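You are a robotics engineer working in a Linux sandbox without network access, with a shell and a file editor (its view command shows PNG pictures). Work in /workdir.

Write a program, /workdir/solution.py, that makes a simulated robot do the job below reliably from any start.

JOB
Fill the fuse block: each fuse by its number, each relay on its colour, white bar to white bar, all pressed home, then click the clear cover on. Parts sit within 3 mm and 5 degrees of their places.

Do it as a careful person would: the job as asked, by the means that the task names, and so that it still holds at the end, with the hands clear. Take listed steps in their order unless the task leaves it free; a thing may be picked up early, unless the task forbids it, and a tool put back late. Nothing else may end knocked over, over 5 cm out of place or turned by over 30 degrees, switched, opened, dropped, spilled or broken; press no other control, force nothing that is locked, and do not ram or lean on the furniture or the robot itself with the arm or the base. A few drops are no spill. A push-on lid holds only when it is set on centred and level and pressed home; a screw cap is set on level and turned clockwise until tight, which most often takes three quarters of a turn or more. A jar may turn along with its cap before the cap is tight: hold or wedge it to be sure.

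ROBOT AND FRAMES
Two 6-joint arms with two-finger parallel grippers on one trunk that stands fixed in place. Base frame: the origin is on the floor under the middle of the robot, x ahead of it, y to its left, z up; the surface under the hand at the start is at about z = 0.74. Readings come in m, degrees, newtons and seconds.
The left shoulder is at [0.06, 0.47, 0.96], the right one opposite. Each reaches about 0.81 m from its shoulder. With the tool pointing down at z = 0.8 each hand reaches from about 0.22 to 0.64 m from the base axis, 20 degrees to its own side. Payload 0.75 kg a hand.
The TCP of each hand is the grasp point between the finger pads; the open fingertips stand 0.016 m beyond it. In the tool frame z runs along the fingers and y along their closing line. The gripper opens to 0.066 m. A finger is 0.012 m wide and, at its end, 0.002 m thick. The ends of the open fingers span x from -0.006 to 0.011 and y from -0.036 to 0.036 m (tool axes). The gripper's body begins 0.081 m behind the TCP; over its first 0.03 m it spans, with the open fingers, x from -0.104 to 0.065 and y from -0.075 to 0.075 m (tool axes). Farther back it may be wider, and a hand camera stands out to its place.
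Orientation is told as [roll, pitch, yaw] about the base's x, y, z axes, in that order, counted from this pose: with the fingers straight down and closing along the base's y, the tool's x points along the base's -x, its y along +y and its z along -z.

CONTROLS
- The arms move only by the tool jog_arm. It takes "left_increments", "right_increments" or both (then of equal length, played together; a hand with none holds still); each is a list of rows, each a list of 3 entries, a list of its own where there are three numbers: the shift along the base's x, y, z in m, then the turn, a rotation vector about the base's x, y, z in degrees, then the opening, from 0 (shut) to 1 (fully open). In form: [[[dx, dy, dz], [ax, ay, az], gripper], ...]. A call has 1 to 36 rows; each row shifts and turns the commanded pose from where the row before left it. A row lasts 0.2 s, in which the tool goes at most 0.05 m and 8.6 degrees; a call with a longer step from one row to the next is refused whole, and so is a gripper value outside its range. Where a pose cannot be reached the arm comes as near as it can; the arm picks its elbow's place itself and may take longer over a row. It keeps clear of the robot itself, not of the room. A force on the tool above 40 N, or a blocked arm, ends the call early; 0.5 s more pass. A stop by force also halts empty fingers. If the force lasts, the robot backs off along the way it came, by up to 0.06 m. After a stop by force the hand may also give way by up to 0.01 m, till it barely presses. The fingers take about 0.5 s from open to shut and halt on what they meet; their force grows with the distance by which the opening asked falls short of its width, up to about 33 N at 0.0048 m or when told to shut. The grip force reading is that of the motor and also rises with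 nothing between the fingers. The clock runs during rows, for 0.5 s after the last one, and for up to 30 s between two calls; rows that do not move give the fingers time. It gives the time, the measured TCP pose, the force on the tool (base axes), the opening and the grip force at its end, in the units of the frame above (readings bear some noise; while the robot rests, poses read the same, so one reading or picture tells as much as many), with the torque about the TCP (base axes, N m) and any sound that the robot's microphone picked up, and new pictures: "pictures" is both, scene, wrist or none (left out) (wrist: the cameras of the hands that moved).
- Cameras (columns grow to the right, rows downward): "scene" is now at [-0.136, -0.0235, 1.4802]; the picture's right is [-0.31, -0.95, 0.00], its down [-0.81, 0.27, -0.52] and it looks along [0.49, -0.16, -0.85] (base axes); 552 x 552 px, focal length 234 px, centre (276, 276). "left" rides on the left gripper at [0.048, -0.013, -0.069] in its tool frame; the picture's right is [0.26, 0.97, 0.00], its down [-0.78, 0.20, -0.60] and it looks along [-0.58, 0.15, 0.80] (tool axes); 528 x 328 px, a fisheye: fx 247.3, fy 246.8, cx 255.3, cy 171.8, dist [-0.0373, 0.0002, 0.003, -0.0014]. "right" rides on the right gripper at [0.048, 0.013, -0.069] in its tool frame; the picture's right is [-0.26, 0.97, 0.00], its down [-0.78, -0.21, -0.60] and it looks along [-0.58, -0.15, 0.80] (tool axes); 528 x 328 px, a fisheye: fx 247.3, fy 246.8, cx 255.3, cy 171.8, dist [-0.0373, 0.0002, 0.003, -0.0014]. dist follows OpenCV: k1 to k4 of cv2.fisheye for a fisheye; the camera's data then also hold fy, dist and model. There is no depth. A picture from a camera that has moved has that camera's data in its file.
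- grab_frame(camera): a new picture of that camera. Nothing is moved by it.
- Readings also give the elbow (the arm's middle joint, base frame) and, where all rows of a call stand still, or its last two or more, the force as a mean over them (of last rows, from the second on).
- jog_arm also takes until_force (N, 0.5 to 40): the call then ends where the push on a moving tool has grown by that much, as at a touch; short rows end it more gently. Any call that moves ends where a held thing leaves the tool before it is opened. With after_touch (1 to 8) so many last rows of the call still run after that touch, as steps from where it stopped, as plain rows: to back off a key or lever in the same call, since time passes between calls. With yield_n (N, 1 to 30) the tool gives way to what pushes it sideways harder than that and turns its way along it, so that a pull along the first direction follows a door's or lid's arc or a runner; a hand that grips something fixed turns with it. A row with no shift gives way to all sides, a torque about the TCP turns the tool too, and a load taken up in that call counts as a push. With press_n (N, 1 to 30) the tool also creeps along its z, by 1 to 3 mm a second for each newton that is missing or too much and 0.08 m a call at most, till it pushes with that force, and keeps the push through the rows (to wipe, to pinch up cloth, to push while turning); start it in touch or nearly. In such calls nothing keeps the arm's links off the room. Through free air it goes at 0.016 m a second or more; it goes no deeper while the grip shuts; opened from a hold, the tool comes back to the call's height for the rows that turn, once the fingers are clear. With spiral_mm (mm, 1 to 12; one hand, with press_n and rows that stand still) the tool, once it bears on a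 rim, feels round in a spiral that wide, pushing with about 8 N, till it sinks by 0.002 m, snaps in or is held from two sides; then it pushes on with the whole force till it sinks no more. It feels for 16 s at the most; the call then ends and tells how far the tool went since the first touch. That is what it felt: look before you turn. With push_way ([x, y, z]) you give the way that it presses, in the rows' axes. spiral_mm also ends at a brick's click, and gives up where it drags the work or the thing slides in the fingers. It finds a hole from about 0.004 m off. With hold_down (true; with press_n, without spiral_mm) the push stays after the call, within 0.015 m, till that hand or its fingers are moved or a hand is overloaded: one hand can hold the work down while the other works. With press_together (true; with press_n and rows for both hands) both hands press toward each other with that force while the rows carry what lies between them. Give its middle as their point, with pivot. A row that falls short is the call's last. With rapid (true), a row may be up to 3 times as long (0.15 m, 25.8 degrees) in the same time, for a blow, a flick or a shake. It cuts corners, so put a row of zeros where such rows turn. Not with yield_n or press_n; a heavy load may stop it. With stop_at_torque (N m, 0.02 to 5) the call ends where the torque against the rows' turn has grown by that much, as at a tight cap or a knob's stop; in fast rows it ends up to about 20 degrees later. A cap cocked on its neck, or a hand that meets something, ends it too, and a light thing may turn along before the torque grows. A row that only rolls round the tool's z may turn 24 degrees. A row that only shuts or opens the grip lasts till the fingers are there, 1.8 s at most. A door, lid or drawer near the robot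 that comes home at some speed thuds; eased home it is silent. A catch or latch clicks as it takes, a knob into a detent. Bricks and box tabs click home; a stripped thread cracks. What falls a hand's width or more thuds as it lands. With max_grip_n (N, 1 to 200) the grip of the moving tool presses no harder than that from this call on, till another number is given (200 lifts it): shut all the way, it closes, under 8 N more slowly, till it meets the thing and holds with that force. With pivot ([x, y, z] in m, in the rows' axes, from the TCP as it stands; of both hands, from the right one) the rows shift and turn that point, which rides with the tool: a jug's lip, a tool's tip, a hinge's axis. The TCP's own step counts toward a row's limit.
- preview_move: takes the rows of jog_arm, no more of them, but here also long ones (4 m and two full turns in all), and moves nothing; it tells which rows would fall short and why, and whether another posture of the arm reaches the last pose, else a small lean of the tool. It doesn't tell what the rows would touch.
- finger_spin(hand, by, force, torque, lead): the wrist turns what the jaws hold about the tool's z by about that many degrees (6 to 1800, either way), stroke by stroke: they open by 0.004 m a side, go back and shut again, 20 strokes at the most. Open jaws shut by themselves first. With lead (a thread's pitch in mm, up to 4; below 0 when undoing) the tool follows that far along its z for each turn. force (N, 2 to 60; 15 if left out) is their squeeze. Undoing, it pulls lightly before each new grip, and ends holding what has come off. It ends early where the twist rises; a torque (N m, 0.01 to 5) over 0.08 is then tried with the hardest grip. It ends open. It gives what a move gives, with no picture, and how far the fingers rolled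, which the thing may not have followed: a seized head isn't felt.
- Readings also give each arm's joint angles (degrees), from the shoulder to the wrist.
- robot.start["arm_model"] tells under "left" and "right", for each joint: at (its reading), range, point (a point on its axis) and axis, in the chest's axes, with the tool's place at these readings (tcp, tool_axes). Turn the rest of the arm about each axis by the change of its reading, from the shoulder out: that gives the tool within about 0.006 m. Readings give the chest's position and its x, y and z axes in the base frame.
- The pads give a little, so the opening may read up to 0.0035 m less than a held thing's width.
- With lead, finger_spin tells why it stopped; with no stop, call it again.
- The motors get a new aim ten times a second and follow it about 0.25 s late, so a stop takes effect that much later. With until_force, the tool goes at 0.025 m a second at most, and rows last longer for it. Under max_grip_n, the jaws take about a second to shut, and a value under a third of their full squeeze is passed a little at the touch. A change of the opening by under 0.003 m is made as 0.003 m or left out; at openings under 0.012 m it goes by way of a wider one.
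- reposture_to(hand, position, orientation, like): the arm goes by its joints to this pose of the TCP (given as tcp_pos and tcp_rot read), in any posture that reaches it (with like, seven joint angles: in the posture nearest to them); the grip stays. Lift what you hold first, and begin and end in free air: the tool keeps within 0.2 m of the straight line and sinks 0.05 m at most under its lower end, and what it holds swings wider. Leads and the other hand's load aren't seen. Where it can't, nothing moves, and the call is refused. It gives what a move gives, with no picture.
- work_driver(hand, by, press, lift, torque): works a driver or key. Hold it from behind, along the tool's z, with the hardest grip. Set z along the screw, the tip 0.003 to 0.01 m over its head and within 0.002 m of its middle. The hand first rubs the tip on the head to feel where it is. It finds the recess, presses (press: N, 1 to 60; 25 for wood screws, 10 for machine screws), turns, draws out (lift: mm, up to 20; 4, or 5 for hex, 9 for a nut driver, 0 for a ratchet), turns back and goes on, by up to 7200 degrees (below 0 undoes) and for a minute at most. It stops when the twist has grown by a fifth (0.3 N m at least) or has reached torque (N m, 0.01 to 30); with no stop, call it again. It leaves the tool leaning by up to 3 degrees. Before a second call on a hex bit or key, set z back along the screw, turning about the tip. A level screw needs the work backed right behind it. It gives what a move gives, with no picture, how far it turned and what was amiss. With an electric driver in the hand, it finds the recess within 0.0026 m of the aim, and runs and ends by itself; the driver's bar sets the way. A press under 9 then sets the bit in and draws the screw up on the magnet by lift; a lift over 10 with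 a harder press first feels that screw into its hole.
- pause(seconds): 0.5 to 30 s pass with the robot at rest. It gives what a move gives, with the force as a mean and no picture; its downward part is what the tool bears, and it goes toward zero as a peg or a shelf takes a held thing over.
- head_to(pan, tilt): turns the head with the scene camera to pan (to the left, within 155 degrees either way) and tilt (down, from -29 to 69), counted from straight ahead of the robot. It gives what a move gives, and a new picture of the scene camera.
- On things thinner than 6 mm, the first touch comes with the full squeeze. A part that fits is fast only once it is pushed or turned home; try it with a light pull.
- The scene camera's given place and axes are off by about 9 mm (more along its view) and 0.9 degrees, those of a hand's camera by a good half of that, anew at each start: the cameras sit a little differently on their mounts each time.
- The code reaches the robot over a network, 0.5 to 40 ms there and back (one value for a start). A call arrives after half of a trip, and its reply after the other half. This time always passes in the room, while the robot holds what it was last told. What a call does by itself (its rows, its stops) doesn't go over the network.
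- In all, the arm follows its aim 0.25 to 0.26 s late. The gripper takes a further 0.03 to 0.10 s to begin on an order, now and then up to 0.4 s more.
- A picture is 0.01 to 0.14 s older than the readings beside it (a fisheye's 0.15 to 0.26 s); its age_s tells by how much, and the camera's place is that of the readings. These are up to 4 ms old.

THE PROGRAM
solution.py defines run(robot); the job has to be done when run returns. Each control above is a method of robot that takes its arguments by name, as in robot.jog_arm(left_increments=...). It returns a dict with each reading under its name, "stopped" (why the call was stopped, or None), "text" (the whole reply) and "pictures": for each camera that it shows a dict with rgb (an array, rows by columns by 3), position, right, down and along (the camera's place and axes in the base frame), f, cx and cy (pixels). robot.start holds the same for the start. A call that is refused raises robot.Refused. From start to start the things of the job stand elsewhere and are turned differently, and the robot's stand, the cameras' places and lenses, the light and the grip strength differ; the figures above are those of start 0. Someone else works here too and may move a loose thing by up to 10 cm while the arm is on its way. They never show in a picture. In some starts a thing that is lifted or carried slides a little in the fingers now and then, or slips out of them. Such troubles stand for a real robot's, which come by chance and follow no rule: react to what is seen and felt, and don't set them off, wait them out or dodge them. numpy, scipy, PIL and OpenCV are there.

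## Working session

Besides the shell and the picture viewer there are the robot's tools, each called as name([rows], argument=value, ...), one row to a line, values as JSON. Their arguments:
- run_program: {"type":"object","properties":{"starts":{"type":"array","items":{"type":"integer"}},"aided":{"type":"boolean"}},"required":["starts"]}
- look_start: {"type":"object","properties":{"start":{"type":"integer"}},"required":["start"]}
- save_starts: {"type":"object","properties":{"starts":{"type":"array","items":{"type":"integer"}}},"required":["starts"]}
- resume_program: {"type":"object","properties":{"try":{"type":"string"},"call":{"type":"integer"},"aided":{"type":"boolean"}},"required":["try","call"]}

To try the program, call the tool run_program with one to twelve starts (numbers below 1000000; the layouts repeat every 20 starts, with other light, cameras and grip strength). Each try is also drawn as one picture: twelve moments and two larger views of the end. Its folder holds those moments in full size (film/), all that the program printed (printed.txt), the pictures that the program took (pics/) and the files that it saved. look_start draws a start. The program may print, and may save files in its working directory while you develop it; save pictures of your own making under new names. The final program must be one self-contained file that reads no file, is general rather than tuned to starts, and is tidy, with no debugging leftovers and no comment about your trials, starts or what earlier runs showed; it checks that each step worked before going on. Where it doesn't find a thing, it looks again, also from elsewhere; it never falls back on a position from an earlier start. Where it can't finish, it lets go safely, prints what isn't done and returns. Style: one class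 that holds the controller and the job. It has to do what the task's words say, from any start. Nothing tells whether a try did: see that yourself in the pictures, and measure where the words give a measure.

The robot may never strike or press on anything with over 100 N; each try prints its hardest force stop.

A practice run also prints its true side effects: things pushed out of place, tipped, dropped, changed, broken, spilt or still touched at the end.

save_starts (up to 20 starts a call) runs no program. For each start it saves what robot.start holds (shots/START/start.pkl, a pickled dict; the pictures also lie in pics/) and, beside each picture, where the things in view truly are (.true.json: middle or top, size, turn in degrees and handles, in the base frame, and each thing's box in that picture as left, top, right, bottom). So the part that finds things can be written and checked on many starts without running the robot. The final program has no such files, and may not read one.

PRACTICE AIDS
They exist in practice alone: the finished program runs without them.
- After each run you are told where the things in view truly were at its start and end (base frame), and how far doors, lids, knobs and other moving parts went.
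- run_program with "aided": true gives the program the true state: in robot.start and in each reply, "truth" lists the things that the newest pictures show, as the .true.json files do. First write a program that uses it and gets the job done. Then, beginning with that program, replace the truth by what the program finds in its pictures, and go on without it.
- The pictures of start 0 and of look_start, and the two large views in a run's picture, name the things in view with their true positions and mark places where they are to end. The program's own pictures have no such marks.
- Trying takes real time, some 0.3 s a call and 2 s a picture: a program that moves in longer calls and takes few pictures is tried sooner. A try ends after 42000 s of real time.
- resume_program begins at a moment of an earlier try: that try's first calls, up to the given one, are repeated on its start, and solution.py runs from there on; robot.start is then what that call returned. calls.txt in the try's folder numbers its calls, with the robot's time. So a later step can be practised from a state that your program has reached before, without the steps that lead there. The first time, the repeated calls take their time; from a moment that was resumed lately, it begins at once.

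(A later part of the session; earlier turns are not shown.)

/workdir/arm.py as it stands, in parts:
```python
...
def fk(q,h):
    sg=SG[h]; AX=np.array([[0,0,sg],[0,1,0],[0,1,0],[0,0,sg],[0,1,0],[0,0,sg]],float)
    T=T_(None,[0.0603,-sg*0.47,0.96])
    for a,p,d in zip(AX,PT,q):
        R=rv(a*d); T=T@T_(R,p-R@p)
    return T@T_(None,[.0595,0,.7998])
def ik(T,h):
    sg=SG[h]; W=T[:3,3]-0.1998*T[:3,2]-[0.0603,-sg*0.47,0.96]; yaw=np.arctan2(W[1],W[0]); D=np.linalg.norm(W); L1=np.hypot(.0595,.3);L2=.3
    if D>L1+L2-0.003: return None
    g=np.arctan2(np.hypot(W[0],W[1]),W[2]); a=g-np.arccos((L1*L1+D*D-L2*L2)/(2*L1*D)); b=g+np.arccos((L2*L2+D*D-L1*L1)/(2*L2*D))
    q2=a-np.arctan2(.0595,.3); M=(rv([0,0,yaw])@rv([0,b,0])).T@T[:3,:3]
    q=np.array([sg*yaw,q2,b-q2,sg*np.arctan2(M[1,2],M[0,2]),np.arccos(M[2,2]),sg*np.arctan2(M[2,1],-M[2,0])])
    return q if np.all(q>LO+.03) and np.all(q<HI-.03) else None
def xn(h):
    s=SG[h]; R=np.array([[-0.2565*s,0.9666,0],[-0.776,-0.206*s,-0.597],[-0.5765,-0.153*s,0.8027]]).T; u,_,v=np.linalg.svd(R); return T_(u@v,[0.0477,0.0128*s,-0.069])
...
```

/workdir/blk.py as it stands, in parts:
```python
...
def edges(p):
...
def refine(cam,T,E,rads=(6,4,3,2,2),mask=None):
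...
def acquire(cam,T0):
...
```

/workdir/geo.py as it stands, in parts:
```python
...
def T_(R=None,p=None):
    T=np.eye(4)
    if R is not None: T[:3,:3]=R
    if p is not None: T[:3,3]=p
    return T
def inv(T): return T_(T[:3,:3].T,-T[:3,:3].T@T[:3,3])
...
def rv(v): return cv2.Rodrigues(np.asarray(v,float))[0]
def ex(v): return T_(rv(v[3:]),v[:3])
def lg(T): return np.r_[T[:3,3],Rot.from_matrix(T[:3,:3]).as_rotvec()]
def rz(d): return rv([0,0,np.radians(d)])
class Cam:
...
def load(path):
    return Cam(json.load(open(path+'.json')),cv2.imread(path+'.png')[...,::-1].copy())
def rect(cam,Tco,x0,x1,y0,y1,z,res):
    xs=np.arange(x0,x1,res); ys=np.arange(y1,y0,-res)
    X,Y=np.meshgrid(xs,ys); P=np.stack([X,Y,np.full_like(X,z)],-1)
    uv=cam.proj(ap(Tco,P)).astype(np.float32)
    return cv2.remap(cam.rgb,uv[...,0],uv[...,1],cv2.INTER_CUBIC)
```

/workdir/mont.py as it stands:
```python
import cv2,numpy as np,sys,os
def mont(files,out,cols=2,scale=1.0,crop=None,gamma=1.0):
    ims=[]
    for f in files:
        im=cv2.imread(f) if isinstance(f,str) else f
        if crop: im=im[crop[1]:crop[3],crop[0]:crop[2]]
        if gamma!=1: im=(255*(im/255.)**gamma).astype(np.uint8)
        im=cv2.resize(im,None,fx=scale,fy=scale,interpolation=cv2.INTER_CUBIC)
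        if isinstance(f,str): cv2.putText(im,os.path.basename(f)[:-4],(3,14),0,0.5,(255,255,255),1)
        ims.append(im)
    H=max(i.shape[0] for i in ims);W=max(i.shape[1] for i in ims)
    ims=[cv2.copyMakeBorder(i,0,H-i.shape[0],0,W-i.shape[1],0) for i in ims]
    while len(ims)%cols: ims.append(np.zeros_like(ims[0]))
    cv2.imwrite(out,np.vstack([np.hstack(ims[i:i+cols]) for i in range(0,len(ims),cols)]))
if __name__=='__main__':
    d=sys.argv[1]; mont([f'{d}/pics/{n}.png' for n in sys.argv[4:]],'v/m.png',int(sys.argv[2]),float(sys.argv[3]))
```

run_program(starts=[21,22,24,25,26,29,32,33,36,37])

```text
start 21: the program ran to its end; ended at 138 s after 56 calls; force stops 0; side effects: none; picture: runs/007_start21/film.png
truly, at the start (base frame, m): fuse block middle [0.285, -0.193, 0.769], turned -89.0 degrees; blue cube relay middle [0.323, 0.065, 0.772], turned -89.0 degrees; grey cube relay middle [0.325, -0.035, 0.772], turned -89.0 degrees; green cube relay middle [0.348, 0.177, 0.759], turned 120.0 degrees; brown cube relay middle [0.324, 0.015, 0.772], turned -179.0 degrees; thirty amp fuse middle [0.209, 0.175, 0.744], turned 93.0 degrees; twenty amp fuse middle [0.23, 0.025, 0.771], turned -89.0 degrees; fifty amp fuse middle [0.23, -0.006, 0.771], turned -89.0 degrees; sixty amp fuse middle [0.349, 0.265, 0.744], turned 17.0 degrees; twenty amp fuse middle [0.231, -0.037, 0.771], turned -89.0 degrees; forty amp fuse middle [0.23, 0.056, 0.771], turned -89.0 degrees; clear fuse cover middle [0.285, -0.43, 0.784], turned -89.0 degrees; sponge middle [0.465, 0.04, 0.756]; blue work board middle [0.281, -0.193, 0.753], turned -89.0 degrees; lithium cell middle [0.452, -0.2, 0.749], turned -78.0 degrees; multimeter knob middle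 [0.491, -0.3, 0.776], turned to 0.0 degrees (shut 0.0, open 120.0)
truly, at the end (base frame, m): fuse block middle [0.285, -0.193, 0.769], turned -89.0 degrees; blue cube relay middle [0.323, 0.065, 0.772], turned -89.0 degrees; grey cube relay middle [0.325, -0.035, 0.772], turned -89.0 degrees; green cube relay middle [0.348, 0.177, 0.759], turned 120.0 degrees; brown cube relay middle [0.324, 0.015, 0.772], turned -179.0 degrees; thirty amp fuse middle [0.209, 0.175, 0.744], turned 93.0 degrees; sixty amp fuse middle [0.349, 0.265, 0.744], turned 17.0 degrees; forty amp fuse middle [0.23, 0.056, 0.771], turned -89.0 degrees; clear fuse cover middle [0.285, -0.43, 0.784], turned -89.0 degrees; old heat sink middle [0.559, 0.225, 0.752], turned -105.0 degrees; sponge middle [0.465, 0.04, 0.756]; scrap basin middle [0.595, 0.21, 0.791], turned -90.0 degrees; red test probe middle [0.45, -0.41, 0.745], turned -90.0 degrees; dead capacitor middle [0.605, 0.17, 0.762], turned -90.0 degrees; usb hub middle [0.465, 0.44, 0.749], turned -90.0 degrees; black test probe middle [0.474, -0.41, 0.745], turned -90.0 degrees
truly, parts that move: multimeter knob turns from 0 (shut) to 120 (open) degrees: 0 at the start, 0 to 0 on the way, 0 at the end

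start 22: the program ran to its end; ended at 128 s after 54 calls; force stops 0; side effects: none; picture: runs/007_start22/film.png
truly, at the start (base frame, m): fuse block middle [0.288, -0.208, 0.769], turned -90.0 degrees; blue cube relay middle [0.328, 0.05, 0.772], turned -90.0 degrees; grey cube relay middle [0.329, -0.05, 0.772], turned -90.0 degrees; green cube relay middle [0.367, 0.111, 0.766], turned -138.0 degrees; brown cube relay middle [0.328, 0.0, 0.772], turned -180.0 degrees; thirty amp fuse middle [0.384, 0.193, 0.744], turned -176.0 degrees; twenty amp fuse middle [0.234, 0.011, 0.771], turned -90.0 degrees; fifty amp fuse middle [0.234, -0.02, 0.771], turned -90.0 degrees; sixty amp fuse middle [0.233, 0.104, 0.771], turned -90.0 degrees; twenty amp fuse middle [0.254, -0.059, 0.771], turned 41.0 degrees; forty amp fuse middle [0.234, 0.042, 0.771], turned -90.0 degrees; clear fuse cover middle [0.286, -0.445, 0.784], turned -90.0 degrees; multimeter knob middle [0.491, -0.3, 0.776], turned to 0.0 degrees (shut 0.0, open 120.0); multimeter middle [0.505, -0.305, 0.754], turned -90.0 degrees; black test lead plug middle [0.525, -0.352, 0.748], turned 90.0 degrees; red test probe middle [0.45, -0.41, 0.745], turned -90.0 degrees
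truly, at the end (base frame, m): fuse block middle [0.288, -0.208, 0.769], turned -90.0 degrees; blue cube relay middle [0.328, 0.05, 0.772], turned -90.0 degrees; grey cube relay middle [0.329, -0.05, 0.772], turned -90.0 degrees; green cube relay middle [0.367, 0.111, 0.766], turned -138.0 degrees; brown cube relay middle [0.328, 0.0, 0.772], turned -180.0 degrees; thirty amp fuse middle [0.384, 0.193, 0.744], turned -176.0 degrees; twenty amp fuse middle [0.234, 0.011, 0.771], turned -90.0 degrees; fifty amp fuse middle [0.234, -0.02, 0.771], turned -90.0 degrees; sixty amp fuse middle [0.233, 0.104, 0.771], turned -90.0 degrees; twenty amp fuse middle [0.254, -0.059, 0.771], turned 41.0 degrees; forty amp fuse middle [0.234, 0.042, 0.771], turned -90.0 degrees; clear fuse cover middle [0.286, -0.445, 0.784], turned -90.0 degrees; sponge middle [0.465, 0.04, 0.756]; blue work board middle [0.284, -0.208, 0.753], turned -90.0 degrees; spliced wire with shrink sleeve middle [0.472, -0.075, 0.743], turned -76.0 degrees; red test probe middle [0.45, -0.41, 0.745], turned -90.0 degrees
truly, parts that move: multimeter knob turns from 0 (shut) to 120 (open) degrees: 0 at the start, 0 to 0 on the way, 0 at the end

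start 24: the program ran to its end; ended at 143 s after 58 calls; force stops 0; side effects: none; picture: runs/007_start24/film.png
truly, at the start (base frame, m): fuse block middle [0.349, -0.161, 0.769], turned -89.0 degrees; blue cube relay middle [0.457, 0.167, 0.761], turned 44.0 degrees; grey cube relay middle [0.473, -0.044, 0.754], turned -2.0 degrees; green cube relay middle [0.376, 0.211, 0.754], turned 132.0 degrees; brown cube relay middle [0.428, 0.012, 0.766], turned 3.0 degrees; thirty amp fuse middle [0.291, 0.119, 0.771], turned -89.0 degrees; twenty amp fuse middle [0.292, 0.057, 0.771], turned -89.0 degrees; fifty amp fuse middle [0.293, 0.026, 0.771], turned -89.0 degrees; sixty amp fuse middle [0.272, 0.225, 0.744], turned 98.0 degrees; twenty amp fuse middle [0.294, -0.005, 0.771], turned -89.0 degrees; forty amp fuse middle [0.292, 0.088, 0.771], turned -89.0 degrees; clear fuse cover middle [0.348, -0.413, 0.784], turned 84.0 degrees; blue work board middle [0.345, -0.161, 0.753], turned -89.0 degrees; lithium cell middle [0.502, -0.15, 0.749], turned -78.0 degrees; multimeter knob middle [0.541, -0.25, 0.776], turned to 0.0 degrees (shut 0.0, open 120.0); multimeter middle [0.555, -0.255, 0.754], turned -90.0 degrees
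truly, at the end (base frame, m): fuse block middle [0.349, -0.161, 0.769], turned -89.0 degrees; blue cube relay middle [0.457, 0.167, 0.761], turned 44.0 degrees; grey cube relay middle [0.473, -0.044, 0.754], turned -2.0 degrees; green cube relay middle [0.376, 0.211, 0.754], turned 132.0 degrees; brown cube relay middle [0.428, 0.012, 0.766], turned 3.0 degrees; thirty amp fuse middle [0.291, 0.119, 0.771], turned -89.0 degrees; twenty amp fuse middle [0.292, 0.057, 0.771], turned -89.0 degrees; fifty amp fuse middle [0.293, 0.026, 0.771], turned -89.0 degrees; sixty amp fuse middle [0.272, 0.225, 0.744], turned 98.0 degrees; forty amp fuse middle [0.292, 0.088, 0.771], turned -89.0 degrees; clear fuse cover middle [0.348, -0.413, 0.784], turned 84.0 degrees; sponge middle [0.515, 0.09, 0.756]; red test probe middle [0.5, -0.36, 0.745], turned -90.0 degrees; black test probe middle [0.524, -0.36, 0.745], turned -90.0 degrees; spliced wire with shrink sleeve middle [0.522, -0.025, 0.743], turned -76.0 degrees; blue work board middle [0.345, -0.161, 0.753], turned -89.0 degrees
truly, parts that move: multimeter knob turns from 0 (shut) to 120 (open) degrees: 0 at the start, 0 to 0 on the way, 0 at the end

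start 25: the program ran to its end; ended at 125 s after 48 calls; force stops 0; side effects: none; picture: runs/007_start25/film.png
truly, at the start (base frame, m): fuse block middle [0.349, -0.31, 0.769], turned -90.0 degrees; blue cube relay middle [0.411, 0.043, 0.763], turned 90.0 degrees; grey cube relay middle [0.461, -0.166, 0.754], turned 115.0 degrees; green cube relay middle [0.437, 0.085, 0.754], turned -53.0 degrees; brown cube relay middle [0.391, -0.102, 0.772], turned -180.0 degrees; thirty amp fuse middle [0.296, -0.029, 0.771], turned -90.0 degrees; twenty amp fuse middle [0.296, -0.091, 0.771], turned -90.0 degrees; fifty amp fuse middle [0.297, -0.122, 0.771], turned -90.0 degrees; sixty amp fuse middle [0.317, 0.078, 0.744], turned 137.0 degrees; twenty amp fuse middle [0.297, -0.153, 0.771], turned -90.0 degrees; forty amp fuse middle [0.296, -0.06, 0.771], turned -90.0 degrees; clear fuse cover middle [0.346, -0.547, 0.784], turned -90.0 degrees; sponge middle [0.515, -0.06, 0.756]; spliced wire with shrink sleeve middle [0.522, -0.175, 0.743], turned -76.0 degrees; scrap basin middle [0.645, 0.11, 0.791], turned -90.0 degrees; blue work board middle [0.345, -0.31, 0.753], turned -90.0 degrees
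truly, at the end (base frame, m): fuse block middle [0.349, -0.31, 0.769], turned -90.0 degrees; blue cube relay middle [0.411, 0.043, 0.763], turned 90.0 degrees; grey cube relay middle [0.461, -0.166, 0.754], turned 115.0 degrees; green cube relay middle [0.437, 0.085, 0.754], turned -53.0 degrees; brown cube relay middle [0.391, -0.102, 0.772], turned -180.0 degrees; thirty amp fuse middle [0.296, -0.029, 0.771], turned -90.0 degrees; twenty amp fuse middle [0.296, -0.091, 0.771], turned -90.0 degrees; fifty amp fuse middle [0.297, -0.122, 0.771], turned -90.0 degrees; sixty amp fuse middle [0.317, 0.078, 0.744], turned 137.0 degrees; twenty amp fuse middle [0.297, -0.153, 0.771], turned -90.0 degrees; forty amp fuse middle [0.296, -0.06, 0.771], turned -90.0 degrees; clear fuse cover middle [0.346, -0.547, 0.784], turned -90.0 degrees; sponge middle [0.515, -0.06, 0.756]; blue work board middle [0.345, -0.31, 0.753], turned -90.0 degrees; red test probe middle [0.5, -0.51, 0.745], turned -90.0 degrees; multimeter knob middle [0.541, -0.4, 0.776], turned to 0.0 degrees (shut 0.0, open 120.0)
truly, parts that move: multimeter knob turns from 0 (shut) to 120 (open) degrees: 0 at the start, 0 to 0 on the way, 0 at the end

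start 26: the program ran to its end; ended at 157 s after 64 calls; force stops 0; side effects: none; picture: runs/007_start26/film.png
truly, at the start (base frame, m): fuse block middle [0.284, -0.209, 0.769], turned -91.0 degrees; blue cube relay middle [0.329, 0.049, 0.772], turned -91.0 degrees; grey cube relay middle [0.327, -0.051, 0.772], turned -91.0 degrees; green cube relay middle [0.347, 0.174, 0.758], turned 113.0 degrees; brown cube relay middle [0.328, -0.001, 0.772], turned 179.0 degrees; thirty amp fuse middle [0.226, 0.144, 0.752], turned 90.0 degrees; twenty amp fuse middle [0.234, 0.011, 0.771], turned -91.0 degrees; fifty amp fuse middle [0.234, -0.02, 0.771], turned -91.0 degrees; sixty amp fuse middle [0.247, 0.241, 0.744], turned -46.0 degrees; twenty amp fuse middle [0.233, -0.051, 0.771], turned -91.0 degrees; forty amp fuse middle [0.274, 0.073, 0.756], turned 87.0 degrees; clear fuse cover middle [0.303, -0.449, 0.784], turned 174.0 degrees; sponge middle [0.465, 0.04, 0.756]; spliced wire with shrink sleeve middle [0.472, -0.075, 0.743], turned -76.0 degrees; blue work board middle [0.28, -0.209, 0.753], turned -91.0 degrees; lithium cell middle [0.452, -0.2, 0.749], turned -78.0 degrees
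truly, at the end (base frame, m): fuse block middle [0.284, -0.209, 0.769], turned -91.0 degrees; blue cube relay middle [0.329, 0.049, 0.772], turned -91.0 degrees; grey cube relay middle [0.327, -0.051, 0.772], turned -91.0 degrees; green cube relay middle [0.347, 0.174, 0.758], turned 113.0 degrees; brown cube relay middle [0.328, -0.001, 0.772], turned 179.0 degrees; thirty amp fuse middle [0.226, 0.144, 0.752], turned 90.0 degrees; twenty amp fuse middle [0.234, 0.011, 0.771], turned -91.0 degrees; fifty amp fuse middle [0.234, -0.02, 0.771], turned -91.0 degrees; sixty amp fuse middle [0.247, 0.241, 0.744], turned -46.0 degrees; twenty amp fuse middle [0.233, -0.051, 0.771], turned -91.0 degrees; forty amp fuse middle [0.274, 0.073, 0.756], turned 87.0 degrees; clear fuse cover middle [0.303, -0.449, 0.784], turned 174.0 degrees; sponge middle [0.465, 0.04, 0.756]; spliced wire with shrink sleeve middle [0.472, -0.075, 0.743], turned -76.0 degrees; blue work board middle [0.28, -0.209, 0.753], turned -91.0 degrees; red test probe middle [0.45, -0.41, 0.745], turned -90.0 degrees
truly, parts that move: multimeter knob turns from 0 (shut) to 120 (open) degrees: 0 at the start, 0 to 0 on the way, 0 at the end

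start 29: the program ran to its end; ended at 168 s after 68 calls; force stops 0; side effects: none; picture: runs/007_start29/film.png
truly, at the start (base frame, m): fuse block middle [0.296, -0.159, 0.769], turned -91.0 degrees; blue cube relay middle [0.378, 0.135, 0.766], turned -25.0 degrees; grey cube relay middle [0.385, -0.016, 0.766], turned -10.0 degrees; green cube relay middle [0.36, 0.203, 0.754], turned -158.0 degrees; brown cube relay middle [0.381, 0.045, 0.766], turned -112.0 degrees; thirty amp fuse middle [0.325, 0.28, 0.744], turned 8.0 degrees; twenty amp fuse middle [0.246, 0.06, 0.771], turned -91.0 degrees; fifty amp fuse middle [0.246, 0.029, 0.771], turned -91.0 degrees; sixty amp fuse middle [0.247, 0.153, 0.771], turned -91.0 degrees; twenty amp fuse middle [0.246, -0.002, 0.771], turned -91.0 degrees; forty amp fuse middle [0.246, 0.091, 0.771], turned -91.0 degrees; clear fuse cover middle [0.29, -0.396, 0.784], turned -91.0 degrees; blue work board middle [0.292, -0.159, 0.753], turned -91.0 degrees; lithium cell middle [0.452, -0.15, 0.749], turned -78.0 degrees; multimeter knob middle [0.491, -0.25, 0.776], turned to 0.0 degrees (shut 0.0, open 120.0); sponge middle [0.465, 0.09, 0.756]
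truly, at the end (base frame, m): fuse block middle [0.296, -0.159, 0.769], turned -91.0 degrees; blue cube relay middle [0.378, 0.135, 0.766], turned -25.0 degrees; grey cube relay middle [0.385, -0.016, 0.766], turned -10.0 degrees; green cube relay middle [0.36, 0.203, 0.754], turned -158.0 degrees; brown cube relay middle [0.381, 0.045, 0.766], turned -112.0 degrees; thirty amp fuse middle [0.325, 0.28, 0.744], turned 8.0 degrees; twenty amp fuse middle [0.246, 0.06, 0.771], turned -91.0 degrees; fifty amp fuse middle [0.246, 0.029, 0.771], turned -91.0 degrees; sixty amp fuse middle [0.247, 0.153, 0.771], turned -91.0 degrees; twenty amp fuse middle [0.246, -0.002, 0.771], turned -91.0 degrees; forty amp fuse middle [0.246, 0.091, 0.771], turned -91.0 degrees; clear fuse cover middle [0.29, -0.396, 0.784], turned -91.0 degrees; sponge middle [0.465, 0.09, 0.756]; old heat sink middle [0.559, 0.275, 0.752], turned -105.0 degrees; scrap basin middle [0.595, 0.26, 0.791], turned -90.0 degrees; red test probe middle [0.45, -0.36, 0.745], turned -90.0 degrees
truly, parts that move: multimeter knob turns from 0 (shut) to 120 (open) degrees: 0 at the start, 0 to 0 on the way, 0 at the end

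start 32: the program ran to its end; ended at 117 s after 46 calls; force stops 0; side effects: none; picture: runs/007_start32/film.png
truly, at the start (base frame, m): fuse block middle [0.408, -0.259, 0.769], turned 97.0 degrees; blue cube relay middle [0.428, 0.038, 0.772], turned -89.0 degrees; grey cube relay middle [0.538, -0.134, 0.754], turned -121.0 degrees; green cube relay middle [0.476, 0.119, 0.766], turned 56.0 degrees; brown cube relay middle [0.474, -0.012, 0.766], turned -28.0 degrees; thirty amp fuse middle [0.334, 0.059, 0.771], turned -89.0 degrees; twenty amp fuse middle [0.335, -0.003, 0.771], turned -89.0 degrees; fifty amp fuse middle [0.335, -0.034, 0.771], turned -89.0 degrees; sixty amp fuse middle [0.351, 0.133, 0.751], turned 88.0 degrees; twenty amp fuse middle [0.336, -0.065, 0.771], turned -89.0 degrees; forty amp fuse middle [0.334, 0.028, 0.771], turned -89.0 degrees; clear fuse cover middle [0.392, -0.502, 0.784], turned 92.0 degrees; multimeter knob middle [0.591, -0.35, 0.776], turned to 0.0 degrees (shut 0.0, open 120.0); red test probe middle [0.55, -0.46, 0.745], turned -90.0 degrees; multimeter middle [0.605, -0.355, 0.754], turned -90.0 degrees; lithium cell middle [0.552, -0.25, 0.749], turned -78.0 degrees
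truly, at the end (base frame, m): fuse block middle [0.408, -0.259, 0.769], turned 97.0 degrees; blue cube relay middle [0.428, 0.038, 0.772], turned -89.0 degrees; grey cube relay middle [0.538, -0.134, 0.754], turned -121.0 degrees; green cube relay middle [0.476, 0.119, 0.766], turned 56.0 degrees; brown cube relay middle [0.474, -0.012, 0.766], turned -28.0 degrees; thirty amp fuse middle [0.334, 0.059, 0.771], turned -89.0 degrees; twenty amp fuse middle [0.335, -0.003, 0.771], turned -89.0 degrees; fifty amp fuse middle [0.335, -0.034, 0.771], turned -89.0 degrees; sixty amp fuse middle [0.351, 0.133, 0.751], turned 88.0 degrees; twenty amp fuse middle [0.336, -0.065, 0.771], turned -89.0 degrees; forty amp fuse middle [0.334, 0.028, 0.771], turned -89.0 degrees; clear fuse cover middle [0.392, -0.502, 0.784], turned 92.0 degrees; sponge middle [0.565, -0.01, 0.756]; blue work board middle [0.386, -0.221, 0.753], turned -89.0 degrees; red test probe middle [0.55, -0.46, 0.745], turned -90.0 degrees; black test probe middle [0.574, -0.46, 0.745], turned -90.0 degrees
truly, parts that move: multimeter knob turns from 0 (shut) to 120 (open) degrees: 0 at the start, 0 to 0 on the way, 0 at the end

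start 33: the program ran to its end; ended at 122 s after 48 calls; force stops 0; side effects: none; picture: runs/007_start33/film.png
truly, at the start (base frame, m): fuse block middle [0.43, -0.132, 0.769], turned -78.0 degrees; blue cube relay middle [0.442, 0.149, 0.772], turned -90.0 degrees; grey cube relay middle [0.524, 0.068, 0.754], turned -63.0 degrees; green cube relay middle [0.513, 0.238, 0.761], turned -22.0 degrees; brown cube relay middle [0.442, 0.1, 0.772], turned 180.0 degrees; thirty amp fuse middle [0.349, 0.173, 0.771], turned -90.0 degrees; twenty amp fuse middle [0.389, 0.101, 0.756], turned 76.0 degrees; fifty amp fuse middle [0.393, 0.031, 0.756], turned 64.0 degrees; sixty amp fuse middle [0.349, 0.204, 0.771], turned -90.0 degrees; twenty amp fuse middle [0.348, 0.049, 0.771], turned -90.0 degrees; forty amp fuse middle [0.348, 0.142, 0.771], turned -90.0 degrees; clear fuse cover middle [0.406, -0.396, 0.784], turned -81.0 degrees; sponge middle [0.565, 0.14, 0.756]; spliced wire with shrink sleeve middle [0.572, 0.025, 0.743], turned -76.0 degrees; blue work board middle [0.395, -0.108, 0.753], turned -90.0 degrees; lithium cell middle [0.552, -0.1, 0.749], turned -78.0 degrees
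truly, at the end (base frame, m): fuse block middle [0.43, -0.132, 0.769], turned -78.0 degrees; blue cube relay middle [0.442, 0.149, 0.772], turned -90.0 degrees; grey cube relay middle [0.524, 0.068, 0.754], turned -63.0 degrees; green cube relay middle [0.513, 0.238, 0.761], turned -22.0 degrees; brown cube relay middle [0.442, 0.1, 0.772], turned 180.0 degrees; thirty amp fuse middle [0.349, 0.173, 0.771], turned -90.0 degrees; twenty amp fuse middle [0.389, 0.101, 0.756], turned 76.0 degrees; fifty amp fuse middle [0.393, 0.031, 0.756], turned 64.0 degrees; sixty amp fuse middle [0.349, 0.204, 0.771], turned -90.0 degrees; twenty amp fuse middle [0.348, 0.049, 0.771], turned -90.0 degrees; forty amp fuse middle [0.348, 0.142, 0.771], turned -90.0 degrees; clear fuse cover middle [0.406, -0.396, 0.784], turned -81.0 degrees; spliced wire with shrink sleeve middle [0.572, 0.025, 0.743], turned -76.0 degrees; sponge middle [0.565, 0.14, 0.756]; blue work board middle [0.395, -0.108, 0.753], turned -90.0 degrees; lithium cell middle [0.552, -0.1, 0.749], turned -78.0 degrees
truly, parts that move: multimeter knob turns from 0 (shut) to 120 (open) degrees: 0 at the start, 0 to 0 on the way, 0 at the end

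start 36: the program ran to its end; ended at 149 s after 58 calls; force stops 0; side effects: none; picture: runs/007_start36/film.png
truly, at the start (base frame, m): fuse block middle [0.351, -0.143, 0.769], turned -90.0 degrees; blue cube relay middle [0.393, 0.115, 0.772], turned -90.0 degrees; grey cube relay middle [0.393, 0.015, 0.772], turned -90.0 degrees; green cube relay middle [0.464, 0.181, 0.758], turned 2.0 degrees; brown cube relay middle [0.393, 0.065, 0.772], turned -180.0 degrees; thirty amp fuse middle [0.328, 0.204, 0.755], turned 93.0 degrees; twenty amp fuse middle [0.299, 0.076, 0.771], turned -90.0 degrees; fifty amp fuse middle [0.299, 0.045, 0.771], turned -90.0 degrees; sixty amp fuse middle [0.29, 0.207, 0.753], turned 92.0 degrees; twenty amp fuse middle [0.299, 0.014, 0.771], turned -90.0 degrees; forty amp fuse middle [0.339, 0.134, 0.756], turned 3.0 degrees; clear fuse cover middle [0.348, -0.38, 0.784], turned -90.0 degrees; sponge middle [0.515, 0.09, 0.756]; blue work board middle [0.347, -0.143, 0.753], turned -90.0 degrees; spliced wire with shrink sleeve middle [0.522, -0.025, 0.743], turned -76.0 degrees; scrap basin middle [0.645, 0.26, 0.791], turned -90.0 degrees
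truly, at the end (base frame, m): fuse block middle [0.351, -0.143, 0.769], turned -90.0 degrees; blue cube relay middle [0.393, 0.115, 0.772], turned -90.0 degrees; grey cube relay middle [0.393, 0.015, 0.772], turned -90.0 degrees; green cube relay middle [0.464, 0.181, 0.758], turned 2.0 degrees; brown cube relay middle [0.393, 0.065, 0.772], turned -180.0 degrees; thirty amp fuse middle [0.328, 0.204, 0.755], turned 93.0 degrees; twenty amp fuse middle [0.299, 0.076, 0.771], turned -90.0 degrees; fifty amp fuse middle [0.299, 0.045, 0.771], turned -90.0 degrees; sixty amp fuse middle [0.29, 0.207, 0.753], turned 92.0 degrees; twenty amp fuse middle [0.299, 0.014, 0.771], turned -90.0 degrees; forty amp fuse middle [0.339, 0.134, 0.756], turned 3.0 degrees; clear fuse cover middle [0.348, -0.38, 0.784], turned -90.0 degrees; sponge middle [0.515, 0.09, 0.756]; spliced wire with shrink sleeve middle [0.522, -0.025, 0.743], turned -76.0 degrees; blue work board middle [0.347, -0.143, 0.753], turned -90.0 degrees; red test probe middle [0.5, -0.36, 0.745], turned -90.0 degrees
truly, parts that move: multimeter knob turns from 0 (shut) to 120 (open) degrees: 0 at the start, 0 to 0 on the way, 0 at the end

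start 37: the program ran to its end; ended at 126 s after 49 calls; force stops 0; side effects: none; picture: runs/007_start37/film.png
truly, at the start (base frame, m): fuse block middle [0.391, -0.153, 0.769], turned -94.0 degrees; blue cube relay middle [0.428, 0.148, 0.772], turned -89.0 degrees; grey cube relay middle [0.43, 0.048, 0.772], turned -89.0 degrees; green cube relay middle [0.427, 0.198, 0.772], turned 1.0 degrees; brown cube relay middle [0.429, 0.098, 0.772], turned -179.0 degrees; thirty amp fuse middle [0.352, 0.24, 0.753], turned 89.0 degrees; twenty amp fuse middle [0.379, 0.098, 0.756], turned 118.0 degrees; fifty amp fuse middle [0.382, 0.043, 0.756], turned -175.0 degrees; sixty amp fuse middle [0.333, 0.2, 0.771], turned -89.0 degrees; twenty amp fuse middle [0.336, 0.045, 0.771], turned -89.0 degrees; forty amp fuse middle [0.334, 0.138, 0.771], turned -89.0 degrees; clear fuse cover middle [0.423, -0.396, 0.784], turned -5.0 degrees; blue work board middle [0.388, -0.111, 0.753], turned -89.0 degrees; multimeter knob middle [0.591, -0.2, 0.776], turned to 0.0 degrees (shut 0.0, open 120.0); lithium cell middle [0.552, -0.1, 0.749], turned -78.0 degrees; multimeter middle [0.605, -0.205, 0.754], turned -90.0 degrees
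truly, at the end (base frame, m): fuse block middle [0.391, -0.153, 0.769], turned -94.0 degrees; blue cube relay middle [0.428, 0.148, 0.772], turned -89.0 degrees; grey cube relay middle [0.43, 0.048, 0.772], turned -89.0 degrees; green cube relay middle [0.427, 0.198, 0.772], turned 1.0 degrees; brown cube relay middle [0.429, 0.098, 0.772], turned -179.0 degrees; thirty amp fuse middle [0.352, 0.24, 0.753], turned 89.0 degrees; twenty amp fuse middle [0.379, 0.098, 0.756], turned 118.0 degrees; fifty amp fuse middle [0.382, 0.043, 0.756], turned -175.0 degrees; sixty amp fuse middle [0.333, 0.2, 0.771], turned -89.0 degrees; twenty amp fuse middle [0.336, 0.045, 0.771], turned -89.0 degrees; forty amp fuse middle [0.334, 0.138, 0.771], turned -89.0 degrees; clear fuse cover middle [0.423, -0.396, 0.784], turned -5.0 degrees; blue work board middle [0.388, -0.111, 0.753], turned -89.0 degrees; lithium cell middle [0.552, -0.1, 0.749], turned -78.0 degrees; spliced wire with shrink sleeve middle [0.572, 0.025, 0.743], turned -76.0 degrees; lithium cell middle [0.605, -0.068, 0.749], turned 8.0 degrees
truly, parts that move: multimeter knob turns from 0 (shut) to 120 (open) degrees: 0 at the start, 0 to 0 on the way, 0 at the end
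```

```bash
cd /workdir
python3 -c "
import pickle,cv2,numpy as np
from mont import mont
st,log,TR=pickle.load(open('runs/007_start24/log.pkl','rb'))
L=[l for l in log if l[2]]
print([(i,l[0][0],l[2]) for i,l in enumerate(L)])
ims=[l[3]['pictures'][l[0]]['rgb'][...,::-1].copy() for l in L if l[2]=='survey']
mont(ims[2:14],'v/m.png',3,1.0)
"
```

```text
[(0, 'r', 'block'), (1, 'r', 'block'), (2, 'r', 'block'), (3, 'r', 'block'), (4, 'r', 'block'), (5, 'r', 'cover'), (6, 'r', 'cover'), (7, 'r', 'cover'), (8, 'r', 'survey'), (9, 'r', 'survey'), (10, 'r', 'survey'), (11, 'r', 'survey'), (12, 'r', 'survey'), (13, 'l', 'survey'), (14, 'l', 'survey'), (15, 'l', 'survey'), (16, 'l', 'survey'), (17, 'l', 'survey'), (18, 'l', 'survey'), (19, 'l', 'survey'), (20, 'l', 'survey'), (21, 'l', 'survey'), (22, 'l', 'survey'), (23, 'l', 'blue cube relay'), (24, 'l', 'blue cube relay'), (25, 'l', 'blue cube relay'), (26, 'l', 'blue cube relay'), (27, 'l', 'green cube relay'), (28, 'l', 'green cube relay'), (29, 'l', 'green cube relay'), (30, 'l', 'green cube relay'), (31, 'l', 'brown cube relay'), (32, 'l', 'brown cube relay'), (33, 'l', 'sixty amp fuse'), (34, 'l', 'sixty amp fuse'), (35, 'l', 'sixty amp fuse'), (36, 'l', 'sixty amp fuse')]
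```

View /workdir/v/m.png

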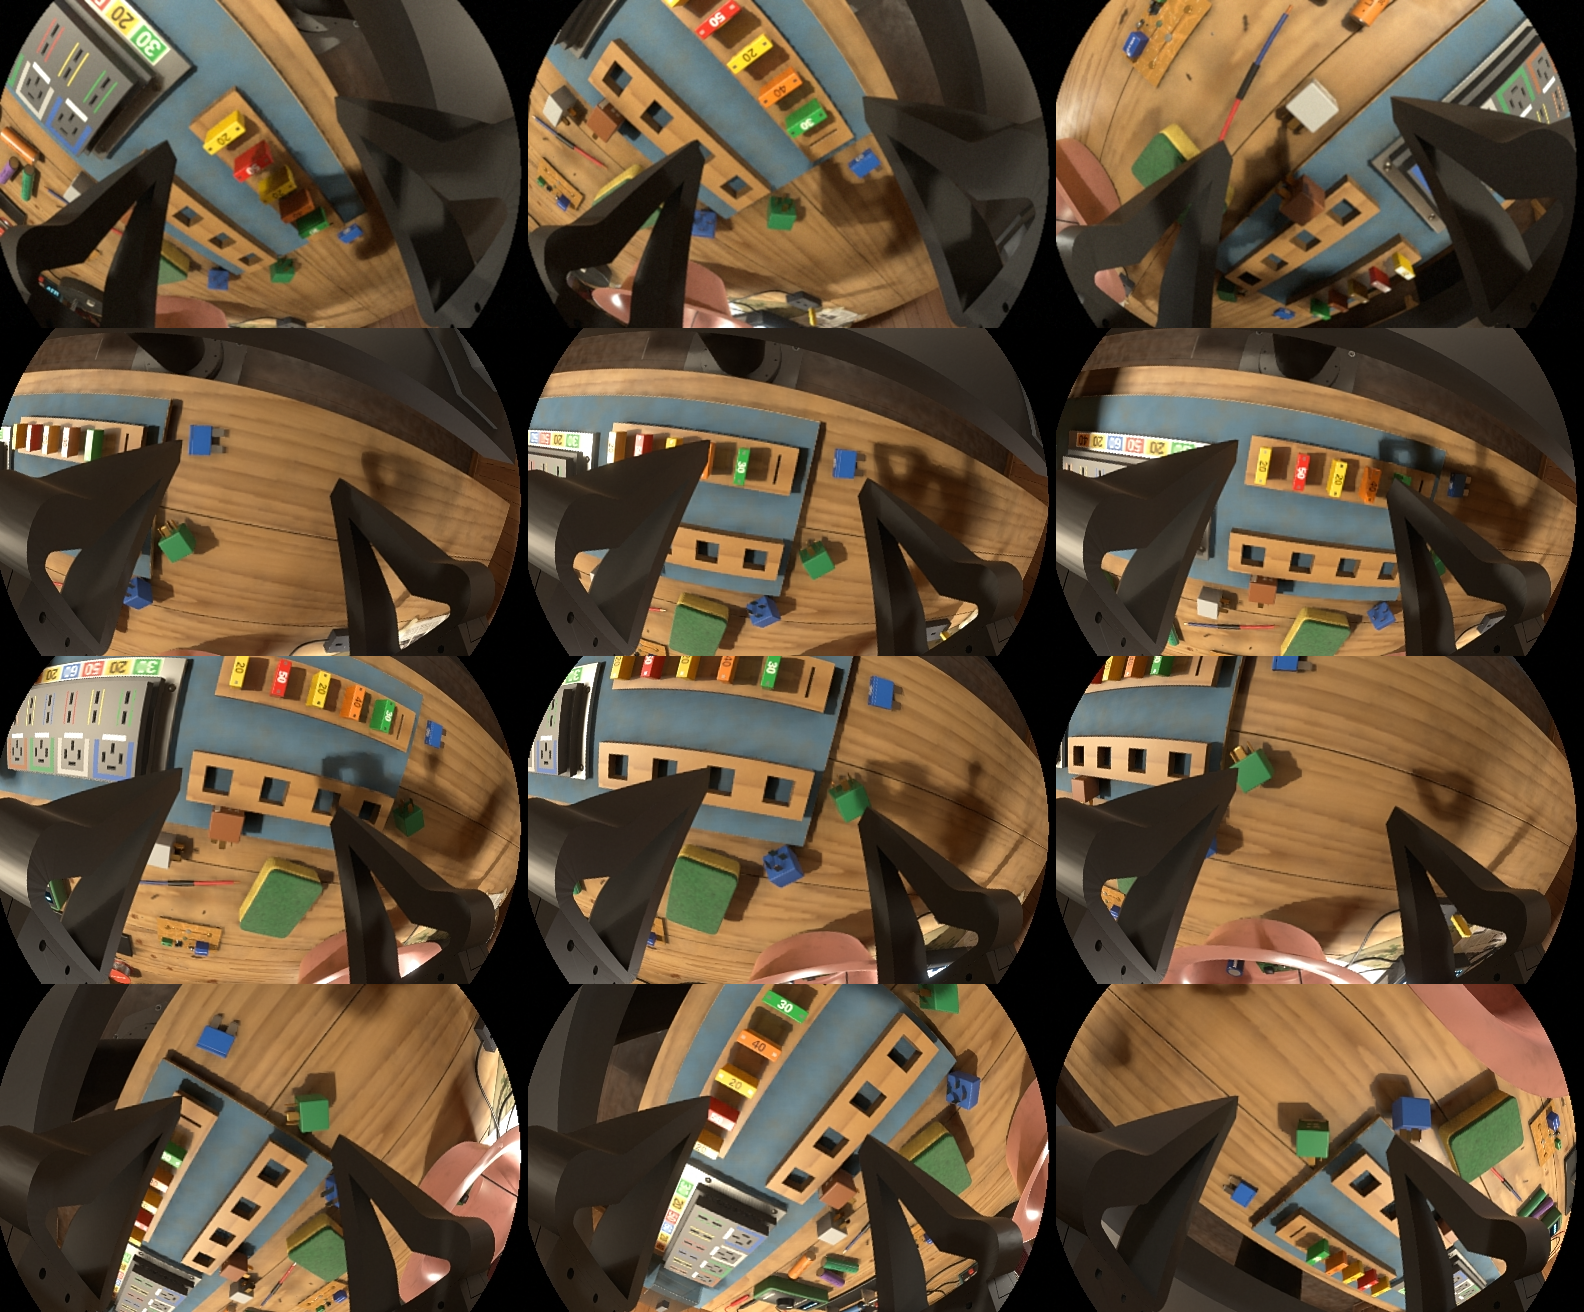

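```bash
cd /workdir; cat > rackgeo.py <<'E'
import blk,pickle
from arm import *
from scipy.optimize import least_squares
p=dict(blk.PAR); p.update({'sdx': 5.8, 'sw': 2.36, 'sl': 30.22, 'sly': 8.12, 'slL': 9.65, 'slW': 2.35, 'ry': 22.68, 'fo': 19.66, 'fi': 14.37, 'bw': 11.81, 'by': -16.72, 'bh': 5.0, 'p1': 8.33, 'p2': 8.6, 'p2y': 0.14, 'p3': -7.89, 'pL': 8.07, 'pW': 2.2, 'rp': 45.03, 'ftop': 19.5, 'fbot': -14.36, 'fiy': 14.63})
E=blk.edges(p)
st,log,TR=pickle.load(open('runs/007_start25/log.pkl','rb'))
b=[t for t in TR if t['name']=='fuse block'][0]; B0=T_(rz(b['yaw']),np.array(b['centre'])+[0,0,0.017])@T_(None,[0,0.007,0])
L=[l for l in log if l[2] and l[0]=='right']; O=[]
Q=lambda l: ik(Cam(l[3]['pictures']['right']).T@inv(xn('right')),'right')
for l in L[:5]:
    cam=Cam(l[3]['pictures']['right']); T=blk.acquire(cam,inv(cam.T)@B0); T,_=blk.refine(cam,T,E); O.append((Q(l),T))
S=np.array([1000]*3+[57.3*3]*3)
cp=lambda x,q: fk(q+x[:6],'right')@xn('right')@ex(x[6:12])
Bf=lambda x: B0@T_(rv([0,0,x[14]]),[x[12],x[13],0])
f=least_squares(lambda x:np.r_[np.concatenate([lg(inv(Bf(x))@cp(x,q)@T)*S for q,T in O]),x*[10,10,10,10,10,10,80,80,80,40,40,40,30,30,30]],np.zeros(15)); x=f.x
print(np.std(f.fun[:30])); B=Bf(x); ims=[]
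for k,z in((8,-.020),(12,-.020),(8,-.034)):
    cam=Cam(L[k][3]['pictures']['right'])
    im=rect(cam,inv(cp(x,Q(L[k])))@B,-0.37,-0.06,-0.125,0.11,z,0.0004)[...,::-1].copy()
    for xx in range(-360,-60,20): cv2.putText(im,str(xx),(int((xx+370)*2.5)-14,15),0,0.4,(255,255,255),1); cv2.line(im,(int((xx+370)*2.5),18),(int((xx+370)*2.5),28),(255,255,255))
    for y in range(-120,101,20): cv2.putText(im,str(y),(10,int((110-y)*2.5)+4),0,0.4,(255,255,255),1); cv2.line(im,(0,int((110-y)*2.5)),(8,int((110-y)*2.5)),(255,255,255))
    ims.append(im)
cam=Cam(L[10][3]['pictures']['right']); ims.append(cv2.resize(cam.rgb[...,::-1],ims[0].shape[1::-1]))
cv2.imwrite('v/m.png',np.vstack([np.hstack(ims[:2]),np.hstack(ims[2:])]))
E
python3 rackgeo.py
```

```text
0.40092869264344017
```

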